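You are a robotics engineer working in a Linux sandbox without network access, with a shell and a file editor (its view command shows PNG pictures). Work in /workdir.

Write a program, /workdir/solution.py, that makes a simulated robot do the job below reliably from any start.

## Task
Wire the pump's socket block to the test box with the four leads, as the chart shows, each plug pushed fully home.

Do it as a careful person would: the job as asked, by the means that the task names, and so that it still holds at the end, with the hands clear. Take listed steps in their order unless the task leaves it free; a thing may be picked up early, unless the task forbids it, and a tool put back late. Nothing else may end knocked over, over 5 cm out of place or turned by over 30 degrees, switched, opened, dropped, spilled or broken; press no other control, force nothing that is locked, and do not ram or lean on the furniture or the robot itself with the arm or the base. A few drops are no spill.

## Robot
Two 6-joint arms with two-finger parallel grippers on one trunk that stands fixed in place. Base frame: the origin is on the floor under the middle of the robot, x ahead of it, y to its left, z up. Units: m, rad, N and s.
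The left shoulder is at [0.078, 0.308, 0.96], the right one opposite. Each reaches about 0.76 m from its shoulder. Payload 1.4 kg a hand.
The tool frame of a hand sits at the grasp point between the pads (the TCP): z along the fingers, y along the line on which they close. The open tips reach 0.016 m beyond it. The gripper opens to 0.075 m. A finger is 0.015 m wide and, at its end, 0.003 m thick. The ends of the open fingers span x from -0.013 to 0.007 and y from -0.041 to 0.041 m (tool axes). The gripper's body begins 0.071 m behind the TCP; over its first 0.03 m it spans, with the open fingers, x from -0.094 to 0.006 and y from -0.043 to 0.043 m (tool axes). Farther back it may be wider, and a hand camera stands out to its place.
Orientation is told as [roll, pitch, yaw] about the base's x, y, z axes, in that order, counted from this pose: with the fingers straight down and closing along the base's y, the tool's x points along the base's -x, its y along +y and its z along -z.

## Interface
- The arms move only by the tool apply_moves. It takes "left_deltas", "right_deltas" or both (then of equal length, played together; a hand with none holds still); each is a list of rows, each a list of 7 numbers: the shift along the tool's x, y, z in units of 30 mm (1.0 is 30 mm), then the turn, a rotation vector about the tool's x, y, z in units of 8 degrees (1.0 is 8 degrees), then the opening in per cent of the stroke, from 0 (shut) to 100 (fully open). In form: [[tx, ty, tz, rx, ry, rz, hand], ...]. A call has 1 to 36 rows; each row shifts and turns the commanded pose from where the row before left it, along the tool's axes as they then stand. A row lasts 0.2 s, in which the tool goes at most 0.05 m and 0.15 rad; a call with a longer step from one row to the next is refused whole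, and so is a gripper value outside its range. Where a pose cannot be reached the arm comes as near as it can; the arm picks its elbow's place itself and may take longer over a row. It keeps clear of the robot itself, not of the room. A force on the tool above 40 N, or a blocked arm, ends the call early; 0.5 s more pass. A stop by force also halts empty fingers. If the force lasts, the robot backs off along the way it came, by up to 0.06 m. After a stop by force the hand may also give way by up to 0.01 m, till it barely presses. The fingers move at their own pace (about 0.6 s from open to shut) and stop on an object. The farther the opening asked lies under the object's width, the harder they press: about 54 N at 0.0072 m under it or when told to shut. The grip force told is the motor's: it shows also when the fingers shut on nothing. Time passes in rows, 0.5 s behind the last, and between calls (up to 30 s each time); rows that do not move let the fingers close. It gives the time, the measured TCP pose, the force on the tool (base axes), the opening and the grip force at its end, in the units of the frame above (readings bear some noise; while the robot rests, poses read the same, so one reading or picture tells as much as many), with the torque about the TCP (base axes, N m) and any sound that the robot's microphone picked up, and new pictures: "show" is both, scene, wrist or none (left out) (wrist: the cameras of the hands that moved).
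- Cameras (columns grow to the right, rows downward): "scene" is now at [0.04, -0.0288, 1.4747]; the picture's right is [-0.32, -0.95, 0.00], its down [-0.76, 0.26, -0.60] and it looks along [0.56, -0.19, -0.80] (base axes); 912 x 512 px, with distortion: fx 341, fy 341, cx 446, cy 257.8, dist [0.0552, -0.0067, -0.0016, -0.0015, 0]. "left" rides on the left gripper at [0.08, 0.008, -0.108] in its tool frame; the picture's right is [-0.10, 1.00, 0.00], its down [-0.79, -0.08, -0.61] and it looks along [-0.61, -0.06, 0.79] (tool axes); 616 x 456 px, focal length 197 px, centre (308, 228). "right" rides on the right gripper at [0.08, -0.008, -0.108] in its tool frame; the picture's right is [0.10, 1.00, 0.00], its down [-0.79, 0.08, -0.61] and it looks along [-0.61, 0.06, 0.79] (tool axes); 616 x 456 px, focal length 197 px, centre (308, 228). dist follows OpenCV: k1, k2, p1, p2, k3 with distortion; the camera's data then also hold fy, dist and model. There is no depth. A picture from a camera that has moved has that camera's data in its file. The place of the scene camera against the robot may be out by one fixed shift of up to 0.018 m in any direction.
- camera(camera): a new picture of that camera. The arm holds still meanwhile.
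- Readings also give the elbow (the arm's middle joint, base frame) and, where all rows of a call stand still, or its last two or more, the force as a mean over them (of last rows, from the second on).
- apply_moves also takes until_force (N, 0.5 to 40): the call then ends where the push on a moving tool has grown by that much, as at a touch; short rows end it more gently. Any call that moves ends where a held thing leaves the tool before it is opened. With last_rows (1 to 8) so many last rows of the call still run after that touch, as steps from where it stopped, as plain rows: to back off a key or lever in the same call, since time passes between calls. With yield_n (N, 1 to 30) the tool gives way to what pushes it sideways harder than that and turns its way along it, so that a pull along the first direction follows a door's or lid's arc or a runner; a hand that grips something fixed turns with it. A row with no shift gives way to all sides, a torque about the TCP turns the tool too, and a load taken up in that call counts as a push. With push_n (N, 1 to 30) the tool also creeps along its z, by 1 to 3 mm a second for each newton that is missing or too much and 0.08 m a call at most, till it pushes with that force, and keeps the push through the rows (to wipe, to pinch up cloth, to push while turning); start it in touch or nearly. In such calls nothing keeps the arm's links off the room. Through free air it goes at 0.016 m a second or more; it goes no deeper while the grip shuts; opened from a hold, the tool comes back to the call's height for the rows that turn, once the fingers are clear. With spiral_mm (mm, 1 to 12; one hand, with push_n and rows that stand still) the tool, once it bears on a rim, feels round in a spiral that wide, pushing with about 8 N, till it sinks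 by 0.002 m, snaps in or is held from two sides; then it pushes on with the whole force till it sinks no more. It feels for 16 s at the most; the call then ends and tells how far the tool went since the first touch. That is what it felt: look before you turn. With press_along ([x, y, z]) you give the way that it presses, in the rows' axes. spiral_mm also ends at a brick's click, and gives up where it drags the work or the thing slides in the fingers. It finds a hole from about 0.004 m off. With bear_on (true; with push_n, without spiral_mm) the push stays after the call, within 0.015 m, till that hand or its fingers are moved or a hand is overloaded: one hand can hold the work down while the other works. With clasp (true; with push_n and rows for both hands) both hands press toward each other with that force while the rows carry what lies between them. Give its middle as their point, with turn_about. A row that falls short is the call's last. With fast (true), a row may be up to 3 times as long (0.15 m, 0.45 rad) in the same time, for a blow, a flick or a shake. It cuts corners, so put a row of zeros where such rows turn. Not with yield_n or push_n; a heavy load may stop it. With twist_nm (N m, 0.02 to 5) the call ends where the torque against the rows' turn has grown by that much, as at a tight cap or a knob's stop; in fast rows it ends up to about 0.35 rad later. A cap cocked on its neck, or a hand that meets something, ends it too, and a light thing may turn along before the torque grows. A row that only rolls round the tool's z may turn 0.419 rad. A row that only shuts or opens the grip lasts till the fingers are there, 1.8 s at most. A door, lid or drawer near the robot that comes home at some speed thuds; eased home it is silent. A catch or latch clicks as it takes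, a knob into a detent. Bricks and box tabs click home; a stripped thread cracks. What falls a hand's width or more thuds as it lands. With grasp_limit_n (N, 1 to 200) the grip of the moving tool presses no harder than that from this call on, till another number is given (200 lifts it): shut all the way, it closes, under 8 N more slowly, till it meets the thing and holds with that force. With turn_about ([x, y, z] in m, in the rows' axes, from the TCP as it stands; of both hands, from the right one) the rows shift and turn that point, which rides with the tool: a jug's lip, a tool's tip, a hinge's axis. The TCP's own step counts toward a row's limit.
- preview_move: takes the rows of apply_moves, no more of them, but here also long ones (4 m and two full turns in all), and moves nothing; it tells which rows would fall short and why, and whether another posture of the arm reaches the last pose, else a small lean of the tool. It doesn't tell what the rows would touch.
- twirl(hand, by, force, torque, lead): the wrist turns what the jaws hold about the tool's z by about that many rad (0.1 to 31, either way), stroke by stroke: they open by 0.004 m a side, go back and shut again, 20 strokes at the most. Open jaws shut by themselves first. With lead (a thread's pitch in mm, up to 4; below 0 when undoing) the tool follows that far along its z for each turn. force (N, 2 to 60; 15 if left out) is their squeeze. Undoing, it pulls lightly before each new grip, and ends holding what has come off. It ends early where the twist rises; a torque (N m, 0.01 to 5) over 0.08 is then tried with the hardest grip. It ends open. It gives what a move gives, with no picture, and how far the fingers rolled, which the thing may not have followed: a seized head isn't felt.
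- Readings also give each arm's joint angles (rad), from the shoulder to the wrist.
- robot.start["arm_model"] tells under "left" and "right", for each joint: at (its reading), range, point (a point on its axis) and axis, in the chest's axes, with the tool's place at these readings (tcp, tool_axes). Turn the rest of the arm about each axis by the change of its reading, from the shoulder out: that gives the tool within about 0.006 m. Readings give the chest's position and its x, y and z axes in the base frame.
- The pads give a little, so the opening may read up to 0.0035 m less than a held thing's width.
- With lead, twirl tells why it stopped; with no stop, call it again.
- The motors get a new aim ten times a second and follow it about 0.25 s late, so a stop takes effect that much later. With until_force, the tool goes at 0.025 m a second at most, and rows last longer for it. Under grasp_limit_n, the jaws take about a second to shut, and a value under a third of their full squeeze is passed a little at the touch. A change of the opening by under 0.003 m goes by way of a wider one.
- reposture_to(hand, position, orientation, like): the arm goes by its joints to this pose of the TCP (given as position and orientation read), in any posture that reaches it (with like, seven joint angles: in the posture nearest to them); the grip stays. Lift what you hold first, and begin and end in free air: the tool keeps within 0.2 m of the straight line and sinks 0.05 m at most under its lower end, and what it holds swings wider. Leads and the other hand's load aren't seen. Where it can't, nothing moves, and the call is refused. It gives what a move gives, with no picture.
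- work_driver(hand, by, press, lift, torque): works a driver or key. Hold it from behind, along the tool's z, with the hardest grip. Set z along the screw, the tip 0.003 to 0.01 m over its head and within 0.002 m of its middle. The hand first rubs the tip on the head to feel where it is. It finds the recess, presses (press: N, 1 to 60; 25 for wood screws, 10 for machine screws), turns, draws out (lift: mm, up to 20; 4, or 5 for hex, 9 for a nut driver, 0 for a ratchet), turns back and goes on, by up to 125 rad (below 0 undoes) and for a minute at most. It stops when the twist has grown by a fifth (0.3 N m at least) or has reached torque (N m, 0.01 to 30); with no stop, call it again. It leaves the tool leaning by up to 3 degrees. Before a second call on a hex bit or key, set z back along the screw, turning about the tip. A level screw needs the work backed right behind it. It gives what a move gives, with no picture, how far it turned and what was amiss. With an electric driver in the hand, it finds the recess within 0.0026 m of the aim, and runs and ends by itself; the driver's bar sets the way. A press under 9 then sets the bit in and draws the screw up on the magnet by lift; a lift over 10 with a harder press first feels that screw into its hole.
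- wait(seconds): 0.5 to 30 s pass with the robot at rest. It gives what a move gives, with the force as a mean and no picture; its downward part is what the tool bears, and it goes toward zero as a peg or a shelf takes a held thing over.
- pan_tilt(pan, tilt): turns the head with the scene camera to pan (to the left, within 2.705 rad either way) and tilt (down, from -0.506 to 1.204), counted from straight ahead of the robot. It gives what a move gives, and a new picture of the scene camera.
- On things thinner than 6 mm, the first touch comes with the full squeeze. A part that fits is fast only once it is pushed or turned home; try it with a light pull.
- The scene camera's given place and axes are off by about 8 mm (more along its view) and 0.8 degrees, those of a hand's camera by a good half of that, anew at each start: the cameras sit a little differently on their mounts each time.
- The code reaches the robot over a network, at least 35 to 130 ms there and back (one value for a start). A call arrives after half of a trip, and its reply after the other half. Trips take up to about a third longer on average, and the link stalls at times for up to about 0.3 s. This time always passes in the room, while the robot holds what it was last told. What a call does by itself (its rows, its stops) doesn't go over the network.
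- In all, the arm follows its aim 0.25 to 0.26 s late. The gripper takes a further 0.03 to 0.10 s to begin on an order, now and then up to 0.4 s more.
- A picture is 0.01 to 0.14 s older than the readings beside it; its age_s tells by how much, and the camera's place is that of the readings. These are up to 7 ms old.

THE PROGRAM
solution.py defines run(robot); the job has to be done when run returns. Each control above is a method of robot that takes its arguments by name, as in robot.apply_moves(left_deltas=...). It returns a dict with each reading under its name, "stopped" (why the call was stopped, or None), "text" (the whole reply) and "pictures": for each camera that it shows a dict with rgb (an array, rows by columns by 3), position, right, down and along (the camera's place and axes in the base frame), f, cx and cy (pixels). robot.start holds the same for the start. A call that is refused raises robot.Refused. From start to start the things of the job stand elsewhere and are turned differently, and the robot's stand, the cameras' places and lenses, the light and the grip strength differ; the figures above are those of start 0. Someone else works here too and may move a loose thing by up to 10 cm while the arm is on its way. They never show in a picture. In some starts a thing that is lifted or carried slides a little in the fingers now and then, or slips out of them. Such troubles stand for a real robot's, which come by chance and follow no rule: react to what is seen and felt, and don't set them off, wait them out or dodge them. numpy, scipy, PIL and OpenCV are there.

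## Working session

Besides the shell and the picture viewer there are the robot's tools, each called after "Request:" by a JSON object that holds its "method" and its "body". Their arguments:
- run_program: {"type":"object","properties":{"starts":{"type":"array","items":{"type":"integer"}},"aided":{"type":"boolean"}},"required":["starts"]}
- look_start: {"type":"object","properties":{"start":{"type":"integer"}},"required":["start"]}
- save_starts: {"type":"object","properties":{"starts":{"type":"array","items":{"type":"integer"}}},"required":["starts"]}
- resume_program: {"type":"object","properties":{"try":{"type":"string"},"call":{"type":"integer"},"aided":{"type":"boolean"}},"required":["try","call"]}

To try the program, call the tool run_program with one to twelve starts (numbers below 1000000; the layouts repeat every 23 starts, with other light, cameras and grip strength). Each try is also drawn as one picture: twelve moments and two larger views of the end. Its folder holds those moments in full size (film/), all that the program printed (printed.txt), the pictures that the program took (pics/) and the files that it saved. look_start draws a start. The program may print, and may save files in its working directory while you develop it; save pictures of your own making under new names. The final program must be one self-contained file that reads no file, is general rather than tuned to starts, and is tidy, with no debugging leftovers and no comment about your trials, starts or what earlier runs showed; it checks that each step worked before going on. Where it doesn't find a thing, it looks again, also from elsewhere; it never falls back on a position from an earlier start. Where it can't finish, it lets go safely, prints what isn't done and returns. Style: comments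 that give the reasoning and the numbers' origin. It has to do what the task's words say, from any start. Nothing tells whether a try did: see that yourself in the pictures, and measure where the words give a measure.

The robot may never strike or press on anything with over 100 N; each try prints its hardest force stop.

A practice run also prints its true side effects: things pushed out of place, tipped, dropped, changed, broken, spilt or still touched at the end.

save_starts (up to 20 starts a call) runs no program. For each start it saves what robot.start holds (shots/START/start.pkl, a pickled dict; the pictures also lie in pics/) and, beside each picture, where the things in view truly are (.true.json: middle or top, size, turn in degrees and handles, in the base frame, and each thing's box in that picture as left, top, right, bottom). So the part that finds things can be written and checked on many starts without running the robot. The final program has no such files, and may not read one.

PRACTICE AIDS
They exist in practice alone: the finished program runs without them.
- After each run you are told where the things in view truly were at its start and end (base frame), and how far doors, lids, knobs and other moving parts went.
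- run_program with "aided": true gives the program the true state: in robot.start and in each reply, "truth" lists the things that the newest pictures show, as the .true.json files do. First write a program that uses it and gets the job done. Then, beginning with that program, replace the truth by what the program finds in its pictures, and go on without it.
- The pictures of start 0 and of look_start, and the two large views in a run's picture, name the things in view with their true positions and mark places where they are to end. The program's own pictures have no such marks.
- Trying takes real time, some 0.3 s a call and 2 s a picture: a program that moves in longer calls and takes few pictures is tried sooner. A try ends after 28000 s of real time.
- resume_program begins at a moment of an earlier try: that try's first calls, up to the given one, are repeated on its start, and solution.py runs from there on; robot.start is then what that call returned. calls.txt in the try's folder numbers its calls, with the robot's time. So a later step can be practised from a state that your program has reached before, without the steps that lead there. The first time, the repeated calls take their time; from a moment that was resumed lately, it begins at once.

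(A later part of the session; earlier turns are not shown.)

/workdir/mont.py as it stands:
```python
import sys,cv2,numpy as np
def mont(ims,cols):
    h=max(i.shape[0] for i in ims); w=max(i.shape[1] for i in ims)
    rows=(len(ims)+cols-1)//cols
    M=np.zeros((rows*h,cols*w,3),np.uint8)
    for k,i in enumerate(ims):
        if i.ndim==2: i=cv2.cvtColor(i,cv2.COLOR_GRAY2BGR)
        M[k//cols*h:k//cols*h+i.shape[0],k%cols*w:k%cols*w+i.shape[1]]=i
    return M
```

```bash
cd /workdir && cat src/a_geom.py src/b_room.py src/c_arm.py
```

```text
from itertools import product, zip_longest

import numpy as np
import cv2
from scipy.optimize import least_squares, minimize
from scipy.spatial.transform import Rotation
from scipy.special import expit

MM = 0.001
UP = np.array([0.0, 0.0, 1.0])
inv, norm, rad = np.linalg.inv, np.linalg.norm, np.radians


def turn(vector):
    """Rotation matrix of a rotation vector."""
    return cv2.Rodrigues(np.asarray(vector, float))[0]


def turn_vector(matrix):
    return Rotation.from_matrix(matrix).as_rotvec()


def unit(v):
    return v / np.linalg.norm(v)


def frame(rotation, position):
    """A pose as a 4 x 4 matrix."""
    pose = np.eye(4)
    pose[:3, :3], pose[:3, 3] = rotation, position
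    return pose


def framed(axes, position):
    """A pose from three rounded axes."""
    return frame(Rotation.from_matrix(np.transpose(axes)).as_matrix(), position)


def carry(pose, points):
    """Points given in a frame, seen from the frame in which its pose is given."""
    return np.asarray(points) @ pose[:3, :3].T + pose[:3, 3]


def shifted(pose, x=0.0, y=0.0, z=0.0):
    return frame(pose[:3, :3], pose[:3, 3] + [x, y, z])


def nudged(pose, step):
    """The pose shifted by step[:3] and turned about its own origin by step[3:]."""
    return frame(turn(step[3:]) @ pose[:3, :3], pose[:3, 3] + step[:3])


def gap(pose, goal):
    """The step that nudges pose onto goal."""
    return np.r_[goal[:3, 3] - pose[:3, 3], turn_vector(goal[:3, :3] @ pose[:3, :3].T)]


def along(heading):
    return np.stack(np.broadcast_arrays(np.cos(heading), np.sin(heading), 0.0), -1)


def heading_of(pose):
    """Where a plug or a hand points on the bench, from the way its y axis lies."""
    return np.arctan2(-pose[0, 1], pose[1, 1])


def softened(misses):
    """Misses, in units of their noise, such that outliers pull less in a least-squares fit."""
    return (misses / (1 + (misses / 2) ** 2) ** 0.25).ravel()


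def cover(corners, pixels, blur):
    """How far the convex outline round the corners covers each pixel, from 0 to 1."""
    outline = corners[cv2.convexHull(corners.astype(np.float32), returnPoints=False)[:, 0]]
    outward = (np.roll(outline, -1, 0) - outline)[:, ::-1] * [1, -1]
    outward /= norm(outward, axis=1, keepdims=True) + 1e-9
    return expit(-(outward @ pixels.T - (outward * outline).sum(1, keepdims=True)).max(0) / blur)


class View:
    """A picture with its lens and the place from which it was taken."""

    def __init__(self, picture):
        self.rgb = picture["rgb"]
        self.pose = framed([picture["right"], picture["down"], picture["along"]], picture["position"])
        self.focal = np.array([picture["f"], picture.get("fy", picture["f"])])
        self.centre = np.array([picture["cx"], picture["cy"]]) - 0.5
        self.dist = np.array(picture.get("dist", np.zeros(5)), float)

    def pixels(self, points, pose=None):
        """Where points appear; what is behind or far beside the lens goes off the picture."""
        pose = self.pose if pose is None else pose
        local = (np.asarray(points) - pose[:3, 3]) @ pose[:3, :3]
        depth = np.maximum(local[..., 2], 1e-4)
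        x, y = local[..., 0] / depth, local[..., 1] / depth
        if self.dist.any():
            k1, k2, p1, p2, k3 = self.dist
            r2 = np.minimum(x * x + y * y, 4.0)
            radial = 1 + r2 * (k1 + r2 * (k2 + r2 * k3))
            x, y = (x * radial + 2 * p1 * x * y + p2 * (r2 + 2 * x * x),
                    y * radial + 2 * p2 * x * y + p1 * (r2 + 2 * y * y))
        return np.clip(np.stack([x, y], -1) * self.focal + self.centre, -3000, 3000)

    def sample(self, image, points):
        """The image's values at a grid of points in the room; zero off the picture."""
        at = self.pixels(points).astype(np.float32)
        return cv2.remap(image, at[..., 0], at[..., 1], cv2.INTER_LINEAR)


# ---------------------------------------------------------------- what stands on the bench
BENCH = BENCH_Z - SOCKET_Z  # the bench top in the panel frame
BENCH_EDGE = -0.228
# Boxes round the fixed things in the panel frame, measured on pictures: x from, to, y from, to, top.
FIXTURES = np.array([[0.000, 0.048, -0.165, 0.030, 0.040],    # socket block
                     [0.000, 0.073, -0.440, -0.190, 0.080],   # test box
                     [0.040, 0.110, -0.190, 0.000, 0.000],    # wires behind the block
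                     [0.100, 0.290, -0.255, 0.060, -0.024],   # the pump's board
                     [0.120, 0.270, -0.200, 0.060, 0.200],    # pump
                     [0.070, 0.500, -0.410, -0.390, -0.034],  # mains cable
                     [0.300, 0.500, -0.330, 0.080, 0.400],    # chart
                     [0.400, 0.500, -1.000, 1.000, 0.060]])   # back board


def hand_balls(width):
    """Balls (x, y, z, radius in tool axes) along the edges of fingers and body, on the camera and on the wrist."""
    balls = [(0.08, 0.0, -0.108, 0.032)] + [(-0.044, 0.0, z, 0.045) for z in (-0.14, -0.18, -0.22)]
    for z, front, half in ((0.016, -0.002, width / 2 + 0.003), (-0.004, -0.023, width / 2 + 0.007),
                           (-0.024, -0.044, width / 2 + 0.011), (-0.044, -0.065, width / 2 + 0.018),
                           (-0.071, -0.094, max(0.043, width / 2 + 0.02)), (-0.101, -0.094, 0.043)):
        balls += [(x, y, z, 0.0) for x in np.linspace(front, 0.007, 5) for y in (-half, 0.0, half)]
    return np.array(balls)


def distance(points, boxes):
    """How far each point is from the nearest box; below zero inside one."""
    x, y, z = np.transpose(points)[:, :, None]
    out = np.array([np.maximum(boxes[:, 0] - x, x - boxes[:, 1]), np.maximum(boxes[:, 2] - y, y - boxes[:, 3]), z - boxes[:, 4]])
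    return (norm(np.maximum(out, 0), axis=0) + np.minimum(out.max(0), 0)).min(1)


def clearance(pose, width, boxes):
    """The least distance between the hand and the boxes."""
    balls = hand_balls(width)
    return (distance(carry(pose, balls[:, :3]), boxes) - balls[:, 3]).min()


def between(pose, goals, pace):
    """Poses along straight lines through the goals, at most pace apart."""
    path = []
    for goal in goals:
        step = gap(pose, goal)
        count = int(np.ceil(max(norm(step[:3]) / pace, norm(step[3:]) / min(0.12, 4 * pace), 1)))
        path += [nudged(pose, step * i / count) for i in range(1, count + 1)]
        pose = goal
    return path


# ---------------------------------------------------------------- the arms
FINGERS_DOWN = np.diag([-1.0, 1.0, -1.0])
JOINTS = [0, 1, 3, 4, 5, 6]  # the third of the seven readings is a dummy
STROKE = 0.075
# Friction holds each joint this far (rad) behind its command, either way round a small bias.
PLAY = np.array([0.003, 0.001, 0.001, 0.001, 0.002, 0.0])  # the link trails the motor's reading by this
FRICTION = np.array([0.0035, 0.0185, 0.014, 0.014, 0.0155, 0.009]) + PLAY
FRICTION_BIAS = np.array([0.0, 0.0, -0.005, 0.001, 0.0, 0.0])
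STIFFNESS = np.array([80.0, 80.0, 80.0, 10.0, 10.0, 10.0])  # N m per rad of lag
SAG = np.array([0.0, 0.025, 0.025, 0.11, 0.17, 0.0])  # unread give, in rad per m of the hand's lever about the joint
TIPS = np.array([0.003, 0.0, 0.012])  # between the fingertips, in tool axes


def hand_axes(heading, tilt, roll=0.0):
    """Tool axes with the fingers leaning forward by tilt, rolled about the level heading."""
    return turn([0, 0, heading]) @ turn([roll, 0, 0]) @ turn([0, -tilt, 0]) @ FINGERS_DOWN


def finger(side, width):
    """Corners of the last 40 mm of a finger in tool axes: a wedge, as the hand's camera shows it."""
    return np.array([[x * MM, side * (width / 2 + (y + 0.2) * MM), z * MM]
                     for z, xs, thick in ((16, (-2.3, 7), 3), (-24, (-43.5, 7.7), 10)) for x in xs for y in (0, thick)])


class Chain:
    """The kinematics of one arm."""

    def __init__(self, model, chest):
        self.rest = np.array(model["at"])[JOINTS]
        self.low, self.high = np.array(model["range"])[JOINTS].T
        self.points = carry(chest, np.array(model["point"])[JOINTS])
        self.axes = np.array([unit(chest[:3, :3] @ a) for a in np.array(model["axis"])[JOINTS]])
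        self.tool = chest @ framed(model["tool_axes"], model["tcp"])

    def forward(self, angles):
        """The tool's pose and its Jacobian (shift of the TCP, then turn, in base axes)."""
        pose, points, axes = np.eye(4), [], []
        for point, axis, angle in zip(self.points, self.axes, angles - self.rest):
            points.append(carry(pose, point))
            axes.append(pose[:3, :3] @ axis)
            rotation = turn(axis * angle)
            pose = pose @ frame(rotation, point - rotation @ point)
        pose = pose @ self.tool
        return pose, np.r_[np.cross(axes, pose[:3, 3] - np.array(points)).T, np.transpose(axes)]

    def torques(self, angles, force, point):
        """The joints' torques from a force (base axes) at a point of the tool."""
        pose, jacobian = self.forward(angles)
        return jacobian.T @ np.r_[force, np.cross(pose[:3, :3] @ point, force)]

    def sag(self, angles):
        return SAG * self.torques(angles, -UP, [0, 0, -0.14])

    def inverse(self, goal, angles):
        """Joint angles for a pose, and whether they reach it."""
        weight = np.array([1, 1, 1, 0.2, 0.2, 0.2])
        for _ in range(40):
            pose, jacobian = self.forward(angles)
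            miss, jacobian = gap(pose, goal) * weight, jacobian * weight[:, None]
            if norm(miss) < 5e-5:
                break
            step = jacobian.T @ np.linalg.solve(jacobian @ jacobian.T + 1e-5 * np.eye(6), miss)
            angles = np.clip(angles + step * min(1, 0.4 / np.abs(step).max()), self.low, self.high)
        return angles, norm(miss) < 1e-3


class Arm:
    """One arm with its camera. Poses are true ones in the panel frame, commands are in the robot's terms."""

    def __init__(self, robot, side):
        self.robot, self.side, self.sign = robot, side, 1 if side == "left" else -1
        start = robot.start
        self.chain = Chain(start["arm_model"][side], framed(start["chest axes"], start["chest position"]))
        self.base, self.offsets, self.trim = np.eye(4), np.zeros(6), np.eye(4)
        self.command = None
        self.take(start)
        self.mount = inv(self.reading) @ View(start["pictures"][side]).pose
        self.opening = STROKE
        self.sightings, self.fitted = [], np.zeros(15)

    def take(self, reply):
        self.reply = reply
        axes = Rotation.from_euler("xyz", reply[self.side + "_orientation"]).as_matrix() @ FINGERS_DOWN
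        self.reading = frame(axes, reply[self.side + "_position"])
        if self.command is None or reply["stopped"]:  # a stop puts the command where the tool is
            self.command, self.load = self.reading, np.zeros(6)
        motors = self.chain.inverse(self.reading, np.array(reply[self.side + "_joint angles"])[JOINTS])[0]
        lead = self.chain.inverse(self.command, motors)[0] - motors - FRICTION_BIAS
        self.angles = motors - PLAY * np.clip(2 * lead / FRICTION, -1, 1)
        self.width = reply[self.side + "_width"]

    def place(self, angles):
        return self.trim @ self.base @ self.chain.forward(angles + self.offsets + self.chain.sag(angles))[0]

    @property
    def pose(self):
        return self.place(self.angles)

    def solve(self, goal, angles):
        angles, reached = self.chain.inverse(inv(self.trim @ self.base) @ goal, angles + self.offsets)
        return angles - self.offsets - self.chain.sag(angles - self.offsets), reached

    def posture(self, goal, bend=0.6):
        """Joint angles for a pose with some travel to spare, or None; the elbow is straight at 0.43 rad."""
        x, y = carry(inv(self.base), goal[:3, 3])[:2] - self.chain.points[0, :2]
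        swing = -np.arctan2(y, x)
        angles, reached = self.solve(goal, np.array([swing, 0.6, 1.8, 0.3, 1.57, swing + heading_of(goal)]))
        spare = np.minimum(angles - self.chain.low, self.chain.high - angles).min()
        return angles if reached and angles[2] > bend and spare > 0.08 else None

    def rows(self, commands):
        """The rows of apply_moves that lead from the present command through these."""
        rows, pose = [], self.command
        for command in commands:
            leap = gap(pose, command)
            for left in range(int(max(norm(leap[:3]) / 0.049, norm(leap[3:]) / 0.145)), -1, -1):
                following = nudged(pose, gap(pose, command) / (left + 1))
                step = inv(pose) @ following
                rows.append([*(step[:3, 3] / 0.03), *(turn_vector(step[:3, :3]) / rad(8)), 100 * self.opening / STROKE])
                pose = following
        return np.array(rows).tolist()

    def send(self, commands, **options):
        """Runs commands, and tells whether they all ran."""
        for first in range(0, len(commands), 24):
            batch = commands[first:first + 24]
            rows = self.rows(batch)
            self.command = batch[-1]
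            for row in range(0, len(rows), 36):
                self.take(self.robot.apply_moves(**{self.side + "_deltas": rows[row:row + 36]}, **options))
                if self.reply["stopped"]:
                    return False
                if "out of reach" in self.reply["text"]:
                    self.regain()
                    return False
        return True

    def regain(self):
        """Makes the command known again after a row fell short: friction alone trips a light stop by force."""
        for way in (1, -1, 1, -1):
            self.command = self.reading
            rows = self.rows([shifted(self.reading, x=0.006 * way, z=0.012 * way)])
            self.take(self.robot.apply_moves(**{self.side + "_deltas": rows}, until_force=0.5))
            if self.reply["stopped"]:
                break
        self.command, self.load = self.reading, np.zeros(6)

    def routes(self, goal, boxes):
        """Ways to goal that stay clear of the boxes, the lowest first, as lists of poses.

        They run straight in the joints, so all of a way is within reach, and slowly near a box.
        """
        width, last = max(self.opening, self.width), self.posture(goal)
        if last is None:
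            return
        least = min(0.012, *(clearance(pose, width, boxes) - 0.003 for pose in (self.pose, goal)))
        top = max(self.pose[2, 3], goal[2, 3])
        for rise, back in [(None, 0), *product((0.0, 0.03, 0.07, 0.12), (0.0, 0.06, 0.12, -0.06))]:
            corners = [] if rise is None else [shifted(pose, x=-back, z=top + rise - pose[2, 3]) for pose in (self.pose, goal)]
            knots = [self.angles, *(angles for angles in map(self.posture, corners) if angles is not None), last]
            path, room = [], least
            for angles, end in zip(knots, knots[1:]):
                while room >= least and np.abs(end - angles).max() > 1e-6:
                    angles = angles + (end - angles) * min(1, np.clip(1.5 * room, 0.025, 0.08) / np.abs(end - angles).max())
                    path.append(self.place(angles))
                    room = clearance(path[-1], width, boxes)
            if room >= least:
                yield path or [goal]

    def travel(self, goal, boxes):
        """Goes to goal through free air, and tells whether it got there."""
        for path in self.routes(goal, boxes):
            commands = self.plan(path, 0.049, None)
            outline = self.rows(commands[::-3][::-1])[:36]
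            if "short" not in self.robot.preview_move(**{self.side + "_deltas": outline})["text"]:
                return self.send(commands + commands[-1:])
        return False

    def plan(self, goals, pace, push):
        """Commands that lead the tool along straight lines through the goals, ahead of friction.

        The joints are springs. To push without turning the hand, each is led by the lag that its
        share of the force needs; push is (force in the panel frame, its point in tool axes).
        """
        angles, commands = self.angles, []
        first, last = self.load, np.zeros(6) if push is None else self.lag(goals[-1], *push)
        lead = self.chain.inverse(self.command, angles + first)[0] - angles - FRICTION_BIAS - first
        lead = np.clip(lead, -1.4 * FRICTION, 1.4 * FRICTION)
        path = between(self.pose, goals, pace)
        path += path[-1:] * (int(np.abs(last - first).max() / 0.04) - len(path))
        for i, pose in enumerate(path, 1):
            ahead = self.solve(pose, angles)[0]
            way = np.sign(ahead - angles) * (np.abs(ahead - angles) > 0.0007)
            lead = np.where(way == 0, lead, way * np.maximum(FRICTION, lead * way))
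            angles = ahead
            commands.append(self.chain.forward(angles + lead + FRICTION_BIAS + first + (last - first) * i / len(path))[0])
        self.load = last
        return commands

    def lag(self, goal, force, point):
        angles = self.solve(goal, self.angles)[0] + self.offsets
        return self.chain.torques(angles, self.base[:3, :3].T @ force, point) / STIFFNESS

    def move(self, *goals, pace=0.03, push=None, **options):
        commands = self.plan(goals, pace, push)
        return self.send(commands + commands[-1:], **options)

    def settle(self, goal, within=0.0012, tries=5):
        for _ in range(tries):
            step = gap(self.pose, goal)
            if norm(step[:3]) < within and norm(step[3:]) < 0.015:
                break
            self.move(goal, pace=0.01)

    def grip(self, opening, **options):
        self.opening = opening
        return self.send([self.command], **options)

    def look(self):
        view = View(self.robot.camera(camera=self.side)["pictures"][self.side])
        view.pose = self.pose @ self.mount
        return view

    def find_mount(self, view):
        """Sets the camera's place on the hand from the outlines of the fingertips against the bench."""
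        green = view.rgb[..., 1].astype(float) - view.rgb[..., 0]
        step = np.zeros(6)
        for radius, blur in ((30, 3), (16, 1), (16, 0.5)):
            disc = np.mgrid[-radius:radius + 1, -radius:radius + 1].reshape(2, -1).T
            windows = []
            for side in (1, -1):
                tip = view.pixels([0.003, side * (self.width / 2 + 0.002), 0.009], nudged(self.mount, step))
                pixels = disc[norm(disc, axis=1) < radius] + tip.round().astype(int)
                values = green[pixels[:, 1], pixels[:, 0]]
                low, high = np.percentile(values, [3, 70])
                windows.append((finger(side, self.width), pixels, 1 - np.clip((values - low) / (high - low), 0, 1.1)))

            def misfit(x):
                misses = [(cover(view.pixels(corners, nudged(self.mount, x)), pixels, blur) - seen) / 0.3
                          for corners, pixels, seen in windows]
                return np.concatenate([*misses, x[:3] / 0.005, x[3:] / 0.008])

            fit = least_squares(misfit, step, x_scale=0.005, diff_step=1e-3, max_nfev=15)
            step = fit.x
        return nudged(self.mount, step), 0.3 * np.sqrt(np.mean(fit.fun ** 2))

    def calibrate(self, base, mount):
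        """Fits the base's place, the joints' offsets and the camera's turn to all sightings of the panel.

        The fingertips fix the camera's mount but for a small turn about them.
        """
        spread = np.r_[0.03, 0.03, 0.008, 0.01, 0.015, 0.04, [0.04] * 6, [0.008] * 3]
        bent = [angles + self.chain.sag(angles) for angles, *_ in self.sightings]

        def misfit(x):
            self.base, self.offsets = nudged(base, x[:6]), x[6:12]
            self.mount = frame(turn(x[12:]), TIPS - turn(x[12:]) @ TIPS) @ mount
            misses = [x / spread]
            for angles, (_, view, model, seen) in zip(bent, self.sightings):
                miss = view.pixels(model, self.base @ self.chain.forward(angles + self.offsets)[0] @ self.mount) - seen
                # Play in the joints shifts a whole picture by half a pixel; a landmark's own noise is less.
                misses += [softened(miss.mean(0) / 0.5), softened((miss - miss.mean(0)) / 0.15)]
            return np.concatenate(misses)

        self.fitted = least_squares(misfit, self.fitted, x_scale=spread, method="lm").x
        return np.sqrt(np.mean(misfit(self.fitted) ** 2))
```

```bash
cd /workdir && cat src/c_leads.py src/d_job.py dev.py build.sh
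```

```text
# ---------------------------------------------------------------- seeing the leads
# Each colour in the plane of (red - green, blue - green), after dividing by the bench's own colour:
# its direction and tolerance (deg), and its strength in a pixel that is half lead and half bench.
TINTS = {"red": (2, 16, 0.75), "yellow": (-36, 22, 0.55), "blue": (96, 35, 0.45), "green": (-144, 40, 0.24)}
# A plug along its own x, from the barrel's middle: barrel, sleeve, first bit of cable (from, to, radius).
PLUG_PARTS = np.array([[-18, 18, 7], [-28, -18, 3.75], [-36, -28, 2.4]]) * MM
PLUG_RADIUS, PLUG_TIP, CABLE_RADIUS = 0.007, 0.034, 0.0024
RING = np.array([[0, np.cos(a), np.sin(a)] for a in np.arange(12) * np.pi / 6])
PLUG_RINGS = np.array([np.r_[RING * radius + [back, 0, 0], RING * radius + [front, 0, 0]] for back, front, radius in PLUG_PARTS])
CELL, MAP_REACH = 0.0015, 0.42


def lying(x, y, heading, radius=PLUG_RADIUS):
    """The pose of a plug or a piece of cable that lies on the bench."""
    return frame(turn([0, 0, heading]), [x, y, BENCH + radius])


def plug_cover(view, pose, pixels, blur):
    return np.max([cover(part, pixels, blur) for part in view.pixels(carry(pose, PLUG_RINGS))], axis=0)


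def plug_stencils():
    """For every 15 degrees of heading, a kernel that favours a barrel with a cable behind and nothing around."""
    rows, columns = (np.indices((71, 71)) - 35) * CELL / MM
    for heading in rad(np.arange(0, 360, 15)):
        x = rows * np.cos(heading) + columns * np.sin(heading)
        y = np.abs(columns * np.cos(heading) - rows * np.sin(heading))
        zones = [(1.0, (np.abs(x) < 17) & (y > 3) & (y < 6.5)), (0.3, (x > -40) & (x < -22) & (y < 2.5)),
                 (-0.4, (np.abs(x) < 20) & (y > 12) & (y < 16)), (-0.5, (x > 30) & (x < 44) & (y < 6))]
        yield heading, sum(weight * zone / zone.sum() for weight, zone in zones).astype(np.float32)


STENCILS = list(plug_stencils())


class Sight:
    """What a picture shows of the leads: for each colour an image from 0 to 1, and the same as a map of the bench."""

    def __init__(self, view, boxes):
        self.view = view
        rgb = cv2.GaussianBlur(view.rgb.astype(np.float32), (0, 0), 0.6)
        red, green, blue = rgb.transpose(2, 0, 1)
        bench = np.median(rgb[(green > 1.25 * red) & (green > 1.1 * blue) & (green > 45)], axis=0).astype(np.float32)
        red, green, blue = (rgb / bench).transpose(2, 0, 1)
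        chroma = (red - green + 1j * (blue - green)) / ((red + green + blue) / 3 + 0.15)
        self.images = {}
        for colour, (direction, tolerance, half) in TINTS.items():
            astray = np.angle(chroma * np.exp(-1j * rad(direction))) / rad(tolerance)
            strength = np.clip(0.5 + (np.abs(chroma) / half - 1) / 1.3, 0, 1)
            self.images[colour] = (strength * np.clip(1.5 * (1 - astray ** 2), 0, 1)).astype(np.float32)
        # The dark faces mirror the bench in the green lead's tint, but are far dimmer.
        self.images["green"] *= np.clip((green - 0.35) / 0.2, 0, 1)
        self.bench = np.clip(2 - np.abs(chroma) / 0.14, 0, 1) * np.clip((green - 0.3) / 0.2, 0, 1)

        eye = view.pose[:3, 3]
        self.corner = np.array([BENCH_EDGE, eye[1] - MAP_REACH])
        rows, columns = np.indices((round(0.58 / CELL), round(2 * MAP_REACH / CELL)))
        grid = np.dstack([self.corner[0] + rows * CELL, self.corner[1] + columns * CELL, np.full(rows.shape, BENCH + 0.005)])
        at = view.pixels(grid).astype(np.float32)
        self.known = np.uint8((norm(grid - eye, axis=2) < 0.5) & (np.abs(at - view.centre) < view.centre).all(2))
        for box in boxes[boxes[:, 4] > BENCH + 0.015]:
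            foot = np.array([[x, y] for x in box[:2] for y in box[2:4]])
            shade = eye[:2] + (foot - eye[:2]) * (eye[2] - BENCH - 0.005) / max(eye[2] - box[4], 0.003)
            self.blank(self.known, np.r_[foot, shade])
        self.maps = {colour: cv2.remap(image, at[..., 0], at[..., 1], cv2.INTER_LINEAR) * self.known
                     for colour, image in self.images.items()}

    def blank(self, chart, points):
        """Clears a map within the outline round some points."""
        cells = (points[:, :2] - self.corner)[:, ::-1] / CELL
        cv2.fillConvexPoly(chart, cv2.convexHull(cells.round().astype(np.int32)), 0)

    def at(self, chart, points):
        """A map's values at a two-dimensional array of points."""
        cells = ((points[..., :2] - self.corner) / CELL).astype(np.float32)
        return cv2.remap(chart, cells[..., 1], cells[..., 0], cv2.INTER_LINEAR)

    def fit(self, colour, placed, spread):
        """Fits a plug's outline to the picture. placed(x) is its pose, spread that of x round zero.

        Returns x and how well outline and colour agree, from 0 to 1. What is neither this colour
        nor the bench may hide the plug, and counts for little.
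        """
        x, image = np.zeros(len(spread)), self.images[colour]
        for blur, margin in ((1.2, 7), (0.5, 3)):
            near = np.zeros(image.shape, np.uint8)
            for part in self.view.pixels(carry(placed(x), PLUG_RINGS)):
                cv2.fillConvexPoly(near, cv2.convexHull(part.round().astype(np.int32)), 1)
            rows, columns = np.nonzero(cv2.dilate(near, np.ones((2 * margin + 1,) * 2)))
            if not 60 < len(rows) < 20000:
                return x, 0.0
            pixels, seen = np.c_[columns, rows].astype(float), image[rows, columns]
            weight = np.clip(seen + self.bench[rows, columns], 0.3, 1)

            def misfit(x):
                return np.r_[weight * (plug_cover(self.view, placed(x * spread), pixels, blur) - seen), 0.5 * x]

            x = least_squares(misfit, x / spread + 1e-3, max_nfev=7, xtol=2e-3).x * spread
        model = plug_cover(self.view, placed(x), pixels, blur)
        return x, weight @ np.minimum(model, seen) / (weight @ np.maximum(model, seen))

    def plugs(self, colour):
        """The plugs of a colour that lie on the bench, as (agreement, pose), the clearest first."""
        scores = np.array([cv2.filter2D(self.maps[colour], -1, stencil) for _, stencil in STENCILS])
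        best, found = scores.max(0), []
        for _ in range(4):
            row, column = np.unravel_index(np.argmax(best), best.shape)
            if best[row, column] < 0.45:
                break
            first = np.r_[self.corner + CELL * np.array([row, column]), STENCILS[scores[:, row, column].argmax()][0]]
            step, agreement = self.fit(colour, lambda x: lying(*(first + x)), np.array([0.005, 0.005, 0.3]))
            pose = lying(*(first + step))
            if all(norm(pose[:3, 3] - other[:3, 3]) > 0.011 for _, other in found):
                found.append((agreement, pose))
            self.blank(best, carry(pose, [[x, y, 0] for x in (-0.05, 0.03) for y in (-0.009, 0.009)]))
            cv2.circle(best, (int(column), int(row)), 5, 0, -1)
        return sorted(found, key=lambda item: -item[0])

    def trace(self, colour, plug):
        """Poses every 10 mm along the cable from a plug's sleeve on, each with its x toward that plug."""
        point, heading, line = carry(plug, [-0.028, 0, 0]), heading_of(plug) + np.pi, []
        turns = rad(np.arange(-45, 46, 3))
        for _ in range(38):
            rays = point + np.linspace(0.004, 0.022, 7)[:, None, None] * along(heading + turns)
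            strength = self.at(self.maps[colour], rays).mean(0) * (1 - 0.25 * turns ** 2)
            if strength.max() < 0.18:
                break
            weights = np.maximum(strength - 0.85 * strength.max(), 0)
            heading += turns @ weights / weights.sum()
            point = point + 0.01 * along(heading)
            line.append(lying(*point[:2], heading + np.pi, CABLE_RADIUS))
        return line


# ---------------------------------------------------------------- the job
# The chart. Earth goes on first; then the leads that lie next to the boxes, as they are in the others' way.
CHART = {"green": ("EARTH", "PE"), "yellow": ("12 uF", "Z"), "blue": ("V", "N"), "red": ("L", "U")}
MIDDLE = -0.205  # y of the panel's middle
# Hand poses of the left arm, mirrored for the right: x, y from the middle, z (m), heading, tilt, roll (deg).
MOUNT_VIEW = (-0.13, 0.18, 0.04, 0, 5, 0)
PANEL_VIEWS = [(-0.14, 0.10, 0.10, 0, 25, 0), (-0.11, 0.02, 0.05, 10, 20, -25), (-0.07, 0.01, 0.03, 0, 45, -20),
               (-0.07, 0.13, 0.03, 0, 45, 0), (-0.08, 0.20, 0.05, -5, 40, 20), (-0.05, 0.22, 0.17, -10, 20, 0),
               (-0.12, 0.27, 0.10, -25, 25, 0), (-0.05, 0.30, 0.05, -30, 44, 0)]


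class Job:
    def __init__(self, robot):
        self.robot, self.faces = robot, Faces()
        self.arms = [Arm(robot, "left"), Arm(robot, "right")]
        self.active = None

    def spot(self, arm, x, y, z, heading, tilt, roll):
        return frame(hand_axes(arm.sign * rad(heading), rad(tilt), arm.sign * rad(roll)), [x, MIDDLE + arm.sign * y, z])

    def solids(self):
        """Boxes round the fixed things and the plugs that are in."""
        plugs = [[-0.048, 0.0, -SOCKETS[name] * MM - 0.008, -SOCKETS[name] * MM + 0.008, 0.008] for name in self.faces.filled]
        return np.array([*FIXTURES, *plugs])

    def obstacles(self):
        """What a free move stays clear of: also the leads on the bench, those that hang from sockets, and the trunk."""
        hanging = [[-0.10, 0.0, -SOCKETS[name] * MM - 0.02, -SOCKETS[name] * MM + 0.02, -0.005] for name in self.faces.filled]
        x, y = inv(self.panel)[:2, 3]
        return np.array([*self.solids(), *hanging, [BENCH_EDGE, 0.5, -1, 1, BENCH + 0.015], [-1, x + 0.15, y - 0.36, y + 0.36, 0.2]])

    def park(self, arm):
        return arm.travel(arm.base @ frame(FINGERS_DOWN, [0.27, arm.sign * 0.5, 1.0]), self.obstacles())

    def go(self, arm, goal):
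        """Takes an arm to a pose, with the other one out of its way."""
        if self.active not in (None, arm):
            self.park(self.active)
        self.active = arm
        return arm.travel(goal, self.obstacles())

    def set_up(self):
        self.panel, match = self.faces.search(View(self.robot.start["pictures"]["scene"]))
        for arm in self.arms:
            arm.base = inv(self.panel)
            self.park(arm)
        for arm in self.arms[::-1]:
            self.go(arm, self.spot(arm, *MOUNT_VIEW))
            arm.mount, misfit = arm.find_mount(arm.look())
            arm.first = arm.base, arm.mount
            for place in PANEL_VIEWS:
                if self.go(arm, self.spot(arm, *place)):
                    view = arm.look()
                    _, model, seen = self.faces.locate(view, 0.03, 0.06)
                    if len(model) >= 9:
                        arm.sightings.append((arm.angles, view, model, seen))
                        fit = arm.calibrate(*arm.first)
                    note("view", arm.side, place, len(model), round(fit, 2))
                else:
                    note("NO WAY", place)
            note(arm.side, "mount %.2f" % misfit, arm.fitted * 1000)


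import pickle as _pk
np.set_printoptions(precision=1,suppress=True,linewidth=200)
D=np.radians; K6=np.r_[[1000]*3,[57.3]*3]
class Spy:
    def __init__(s,robot):
        s._r=robot; s.start=robot.start; s.Refused=robot.Refused; s.n=0; s.truth=[]
        s.f=open('log.pkl','wb'); _pk.dump(('start',{},robot.start),s.f); globals()['SPY']=s
    def __getattr__(s,name):
        def call(**kw):
            r=getattr(s._r,name)(**kw); s.n+=1
            if r.get('truth'): s.truth=r['truth']
            extra=[l for l in r['text'].split('\n') if name=='apply_moves' and (not any(l.startswith(p) for p in('time','left','right','chest','head','stops so')) or 'reach' in l)]
            if extra: note('      !',[l[:150] for l in extra])
            _pk.dump((name,kw,{k:v for k,v in r.items() if k!='pictures'}),s.f); s.f.flush(); return r
        return call
def note(*a):
    with open('notes.txt','a') as f: print(SPY.n,*a,file=f)
def st(A,tag,goal=None):
    note(tag,'pos',A.pose[:3,3]*1000,'cmd-pos',gap(A.reading,A.command)*K6,'' if goal is None else f'goal-pos {gap(A.pose,goal)*K6}','F',np.array(A.reply[A.side+'_wrist_force']),'w',A.width)
def true_plugs(colour,y0):
    return [(np.array(t['centre'])-[.491,y0,.785]-.008*along(D(t['yaw']+90)),D(t['yaw']+90),t['tilt']) for t in SPY.truth if t['name']==colour+' plug']
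def pp(pose): return '(%.0f,%.0f,%.0f h%.0f)'%(*(pose[:3,3]*1000),np.degrees(heading_of(pose)))
#!/bin/bash
cd /workdir; cat src/[a-y]_*.py dev.py $1 > solution.py; python3 -c "import solution"
```

```bash
cd /workdir && cat src/b_panel.py; cat exp13.py; cat lib.py
```

```text
# ---------------------------------------------------------------- the socket panel
# The pump's block and the test box stand side by side with their faces in one plane.
# Panel frame: origin in the EARTH socket, x into the sockets, y to the left, z up.
# Figures are measured on straightened close-ups, in mm to the right of EARTH and above it.
BENCH_Z, SOCKET_Z = 0.740, 0.785
SOCKETS = {"EARTH": 0, "U": 45, "V": 90, "Z": 135,
           "L": 215, "N": 255, "PE": 295, "8 uF": 335, "12 uF": 375, "16 uF": 415}
RING_RADIUS, HOLE_RADIUS = 9.4, 2.4
# The print on the faces, a landmark a line: its middle's height, its size, its letters and their edges.
PRINT = [(20.7, 7.8, "EARTH", (-17.7, -11.4, -10.8, -3.2, -2.8, 4.2, 4.2, 10.4, 10.9, 17.6)),
         (20.7, 14.8, "U", (38.2, 51.2)), (20.7, 14.8, "V", (83.0, 96.8)), (20.7, 14.8, "Z", (129.0, 141.0)),
         (20.7, 14.8, "L", (209.5, 221.0)), (20.7, 14.8, "N", (248.0, 261.0)),
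         (20.7, 14.8, "PE", (281.8, 293.6, 296.2, 308.3)),
         (20.6, 11.8, "8uF", (317.3, 326.0, 332.3, 340.6, 342.8, 351.6)),
         (20.5, 9.6, "12uF", (357.5, 364.2, 364.8, 371.5, 376.3, 383.0, 384.6, 392.0)),
         (20.5, 9.6, "16uF", (397.5, 404.2, 404.8, 411.5, 416.3, 423.0, 424.6, 432.0)),
         (-28.1, 14.8, "PU", (38.2, 50.0, 52.3, 65.0)), (-28.1, 14.8, "MP", (67.5, 82.4, 85.3, 97.0)),
         (-28.3, 14.4, "TE", (263.2, 275.2, 277.0, 288.7)), (-28.3, 14.4, "ST", (290.3, 302.5, 303.4, 315.3)),
         (-28.3, 14.4, "BOX", (322.8, 335.0, 336.6, 351.0, 352.2, 365.8)),
         (57.0, 14.4, "ISO", (316.8, 320.0, 322.0, 334.5, 336.0, 350.2)),
         (57.0, 14.4, "TED", (378.0, 390.0, 391.0, 402.7, 405.0, 417.5))]
# Pen strokes of each letter, as digit pairs on a grid from 0 to 8, left to right and bottom to top.
STROKES = {"U": "08 02 20 60 82 88", "V": "08 40 88", "Z": "08 88 00 80", "L": "08 00 80",
           "N": "00 08 80 88", "P": "00 08 68 87 85 53 03", "E": "88 08 04 74 04 00 80",
           "M": "00 08 40 88 80", "T": "08 88 48 40", "S": "87 58 28 06 15 73 82 60 30 01",
           "B": "00 08 58 76 54 04 54 82 60 00", "O": "30 02 06 38 58 86 82 50 30",
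           "X": "00 88 44 08 80", "I": "40 48", "D": "00 08 48 86 82 40 00", "A": "00 48 80 72 12",
           "R": "00 08 68 86 54 04 44 80", "H": "00 08 04 84 88 80", "F": "88 08 04 74 04 00",
           "u": "06 01 30 82 86 80", "1": "06 48 40 00 80", "2": "06 28 68 86 00 80",
           "6": "77 48 16 02 30 60 82 65 04", "8": "44 06 28 68 86 44 02 20 60 82 44"}
SHEET_LEFT, SHEET_TOP, SHEET_SIZE = -70, 100, (550, 180)


def panel_point(right, up=0.0, out=0.0):
    """Panel coordinates (m) of a place given in mm to the right, up and out of the faces."""
    return np.stack(np.broadcast_arrays(-out * MM, -right * MM, up * MM), -1).astype(float)


def draw_faces(scale):
    """The bright print of the faces, with scale pixels a mm, and the boxes round its landmarks."""
    fine = 8
    sheet = np.zeros((SHEET_SIZE[1] * fine, SHEET_SIZE[0] * fine), np.uint8)

    def at(right, up):
        return round((right - SHEET_LEFT) * fine - 0.5), round((SHEET_TOP - up) * fine - 0.5)

    marks = []
    for right in SOCKETS.values():
        cv2.circle(sheet, at(right, 0), round(RING_RADIUS * fine), 255, -1)
        cv2.circle(sheet, at(right, 0), round(HOLE_RADIUS * fine), 0, -1)
        marks.append((right - 12, right + 12, -12, 11.5))
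    for middle, size, letters, edges in PRINT:
        pen = 0.185 * size
        for letter, left, right in zip(letters, edges[::2], edges[1::2]):
            line = [at(left + pen / 2 + int(a) / 8 * (right - left - pen), middle + (int(b) / 8 - 0.5) * (size - pen))
                    for a, b in STROKES[letter].split()]
            cv2.polylines(sheet, [np.array(line)], False, 255, round(pen * fine))
        marks.append((edges[0] - 1.5, edges[-1] + 1.5, middle - 9.5, middle + 9.5))
    size = (round(SHEET_SIZE[0] * scale), round(SHEET_SIZE[1] * scale))
    return cv2.resize(sheet, size, interpolation=cv2.INTER_AREA).astype(np.float32), marks


def peak(scores):
    """The best score of a match and its (column, row), refined by a parabola."""
    row, column = np.unravel_index(np.argmax(scores), scores.shape)
    if not (0 < row < scores.shape[0] - 1 and 0 < column < scores.shape[1] - 1):
        return 0.0, np.array([column, row], float)
    spot = [index + 0.5 * (a - c) / min(a - 2 * b + c, -1e-9) for index, (a, b, c) in
            ((column, scores[row, column - 1:column + 2]), (row, scores[row - 1:row + 2, column]))]
    return scores[row, column], np.array(spot)


class Faces:
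    """Finds a camera's place against the panel from the rings and the print."""
    SCALE = 2

    def __init__(self):
        sheet, self.marks = draw_faces(self.SCALE)
        self.sheet = cv2.GaussianBlur(sheet, (0, 0), 0.8 * self.SCALE)
        rows, columns = np.indices(sheet.shape)
        self.grid = panel_point(SHEET_LEFT + (columns + 0.5) / self.SCALE, SHEET_TOP - (rows + 0.5) / self.SCALE)
        self.filled = {}  # the sockets that hold a plug, with its colour

    def straighten(self, view, pose):
        at = view.pixels(self.grid, pose).astype(np.float32)
        # White and yellow print is bright in red; the faces and the green bench are dark in it.
        return cv2.remap(view.rgb[..., 0].astype(np.float32), at[..., 0], at[..., 1], cv2.INTER_CUBIC)

    def matches(self, flat, reach, least):
        """For each landmark, its scores over all shifts up to reach (mm)."""
        n = round(reach * self.SCALE)
        for (left, right, bottom, top), socket in zip_longest(self.marks, SOCKETS):
            c0, c1 = (round((v - SHEET_LEFT) * self.SCALE) for v in (left, right))
            r0, r1 = (round((SHEET_TOP - v) * self.SCALE) for v in (top, bottom))
            window = flat[r0 - n:r1 + n, c0 - n:c1 + n]
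            scores = cv2.matchTemplate(window, self.sheet[r0:r1, c0:c1], cv2.TM_CCOEFF_NORMED)
            if socket not in self.filled and window.std() > 5 and scores.max() > least:
                yield self.grid[r0:r1, c0:c1].mean((0, 1)), scores

    def locate(self, view, shift, tilt):
        """The camera's pose in the panel frame, the landmarks that agree with it, and their pixels.

        shift (m) and tilt (rad) tell how far view.pose may be out.
        """
        nothing = view.pose, np.zeros((0, 3)), np.zeros((0, 2))
        reach = min(30, round(3 * shift / MM))
        maps = [s for _, s in self.matches(self.straighten(view, view.pose), reach, 0.6)]
        if len(maps) < 3:
            return nothing
        # The shift that most landmarks vote for; the slack lets them differ by perspective.
        votes = sum(cv2.GaussianBlur(cv2.dilate(np.maximum(s - 0.5, 0), np.ones((11, 11))), (0, 0), 3) for s in maps)
        column, row = peak(votes)[1] / self.SCALE - reach
        step = np.r_[-panel_point(column, -row), 0, 0, 0]
        for reach in (8, 4, 2.5):
            pose = nudged(view.pose, step)
            model, seen = [], []
            for middle, scores in self.matches(self.straighten(view, pose), reach, 0.7):
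                score, spot = peak(scores)
                column, row = spot / self.SCALE - reach
                if score > (0.9 if abs(middle[2]) < 0.005 else 0.8) - 0.02 * (reach - 2.5):
                    model.append(middle)
                    seen.append(view.pixels(middle + panel_point(column, -row), pose))
            if len(model) < 3:
                return nothing
            model, seen = np.array(model), np.array(seen)

            def misfit(x, noise=0.2 * reach / 2.5):
                return np.r_[softened((view.pixels(model, nudged(view.pose, x)) - seen) / noise), x[:3] / shift, x[3:] / tilt]

            step = least_squares(misfit, step, x_scale=0.01).x
        pose = nudged(view.pose, step)
        agree = norm(view.pixels(model, pose) - seen, axis=1) < 0.7
        return pose, model[agree], seen[agree]

    def search(self, view):
        """The panel's pose on the bench as a distant view shows it, and how well it matches."""
        sheet = cv2.GaussianBlur(self.sheet, (0, 0), 1.5 * self.SCALE)[130:280:4, 80:1020:4]
        model = self.grid[130:280:4, 80:1020:4]
        red = view.rgb[..., 0].astype(np.float32)

        def placed(x):
            return frame(turn([0, 0, x[2]]), [x[0], x[1], SOCKET_Z])

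        rows, columns = np.indices((110, 620))
        wall = panel_point(2.0 * columns - 620, 110 - 2.0 * rows)
        found = []
        for ahead in np.arange(0.40, 0.66, 0.05):
            for heading in np.radians(np.arange(-24, 25, 3)):
                plane = placed([ahead, 0, heading])
                scores = cv2.matchTemplate(view.sample(red, carry(plane, wall)), sheet, cv2.TM_CCOEFF_NORMED)
                row, column = np.unravel_index(np.argmax(scores), scores.shape)
                middle = panel_point(200.0)
                ray = carry(plane, wall[row, column] - model[0, 0] + middle) - view.pose[:3, 3]
                spot = view.pose[:3, 3] + ray * (SOCKET_Z - view.pose[2, 3]) / ray[2] - plane[:3, :3] @ middle
                found.append((scores[row, column], spot[0], spot[1], heading))

        def mismatch(x):
            return -cv2.matchTemplate(view.sample(red, carry(placed(x), model)), sheet, cv2.TM_CCOEFF_NORMED)[0, 0]

        first = np.array(max(found)[1:])
        simplex = first + np.r_[[np.zeros(3)], np.diag([0.004, 0.004, 0.02])]
        best = minimize(mismatch, first, method="Nelder-Mead", options={"initial_simplex": simplex, "xatol": 2e-4})
        return placed(best.x), -best.fun
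def run(robot):
    robot=Spy(robot); J=Job(robot); J.set_up()
    A=J.arms[0]
    note(robot.preview_move(left_deltas=[[0,0,.1,0,0,0,100]])['text']); note(robot.preview_move(left_deltas=[[0,0,-1,0,0,0,100],[0,0,20,0,0,0,100]])['text'])
    def lead():
        for d in (1,-1):
            A.move(shifted(A.pose,.02*d,.03*d,.03*d)); m=A.chain.inverse(A.reading,A.angles)[0]; note('lead',(A.chain.inverse(A.command,m)[0]-m)*1000)
    lead(); A.regain(); lead()
    def survey(colour):
        J.go(A,J.spot(A,-.02,.38,.20,0,18,0)); S=Sight(A.look(),J.solids()); P=[p for a,p in S.plugs(colour) if a>.65]
        note('  plugs',[pp(p) for p in P],[(c*1000,round(np.degrees(h))) for c,h,t in true_plugs(colour,.135)]); return S,P
    for k,(i,dx,dy,dh,tilt) in enumerate(((12,-.08,0,0,25),(6,-.05,.07,0,20),(1,-.02,-.05,40,30),(3,0,.04,-40,10),(8,.06,0,0,44))):
        S,P=survey('blue')
        p=max(P,key=lambda p:p[1,3]); line=S.trace('blue',p); c=line[min(i,len(line)-1)]
        def hand(c): return frame(hand_axes(heading_of(c),D(tilt)),[*(c[:2,3]-(.016*np.sin(D(tilt))-.007*np.cos(D(tilt))+.002)*along(heading_of(c))[:2]),BENCH+.016*np.cos(D(tilt))+.007*np.sin(D(tilt))])
        g=hand(c); A.opening=.022
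        note('pinch',i,len(line),pp(c),J.go(A,shifted(g,z=.05)))
        S=Sight(A.look(),J.solids()); ys=np.arange(-15,15.1,1)*MM
        prof=S.at(S.maps['blue'],carry(c,np.stack(np.broadcast_arrays(np.linspace(-.005,.005,5)[:,None],ys,0),-1))).mean(0); note(prof*10)
        c=shifted(c,*(c[:3,1]*(prof@ys/max(prof.sum(),1e-6)))); g=hand(c)
        A.move(shifted(g,z=.012),pace=.008); st(A,'near',shifted(g,z=.012)); A.move(shifted(g,z=-.005),pace=.003); st(A,'down',g); A.look()
        A.grip(0); st(A,'shut'); A.move(shifted(g,z=.012),pace=.005); A.look()
        e=frame(turn([0,0,D(dh)])@g[:3,:3],g[:3,3]+[dx,dy,.012]); A.move(e,pace=.01); A.move(shifted(e,z=-.009),pace=.005); st(A,'end'); A.look()
        A.grip(.022); A.move(shifted(e,z=.05),pace=.01)
    survey('blue')
import os; os.environ["OMP_NUM_THREADS"]="1"; os.environ["OPENBLAS_NUM_THREADS"]="1"
import glob,pickle,json,time,os,sys
for _f in sorted(glob.glob('/workdir/src/[a-y]_*.py')): exec(compile(open(_f).read(),_f,'exec'))
from mont import mont
np.set_printoptions(precision=2,suppress=True,linewidth=170)
def load(run):
    f=open(glob.glob(f'/workdir/runs/{run}*/log.pkl')[0],'rb'); L=[]
    while True:
        try: L.append(pickle.load(f))
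        except EOFError: return L
def up(rgb): return rgb[::-1,::-1,::-1].copy()
def crop(im,x,y,w,h,k): return cv2.resize(im[y:y+h,x:x+w],None,fx=k,fy=k,interpolation=cv2.INTER_CUBIC)
def label(im,t): cv2.putText(im,str(t),(5,22),0,.7,(0,0,255),2); return im
def shots(run):
    out=[]
    for side,tag,vd,pose,w,truth,ib in pickle.load(open(glob.glob(f'/workdir/runs/{run}*/shots.pkl')[0],'rb')):
        v=View.__new__(View); v.__dict__=vd; out.append((side,tag,v,pose,w,truth,ib))
    return out
def boxes_on(im,v,B=None):
    for b in (FIXTURES if B is None else B):
        c=np.array([[x,y,z] for x in b[:2] for y in b[2:4] for z in (BENCH,b[4])])
        for i in range(8):
            for j in (1,2,4):
                if not i&j:
                    p=np.linspace(c[i],c[i|j],20); p=p[((p-v.pose[:3,3])@v.pose[:3,2])>.03]
                    if len(p)>1: cv2.polylines(im,[(v.pixels(p)*16).astype(np.int32)],False,(255,0,255),1,cv2.LINE_AA,4)
    return im
```

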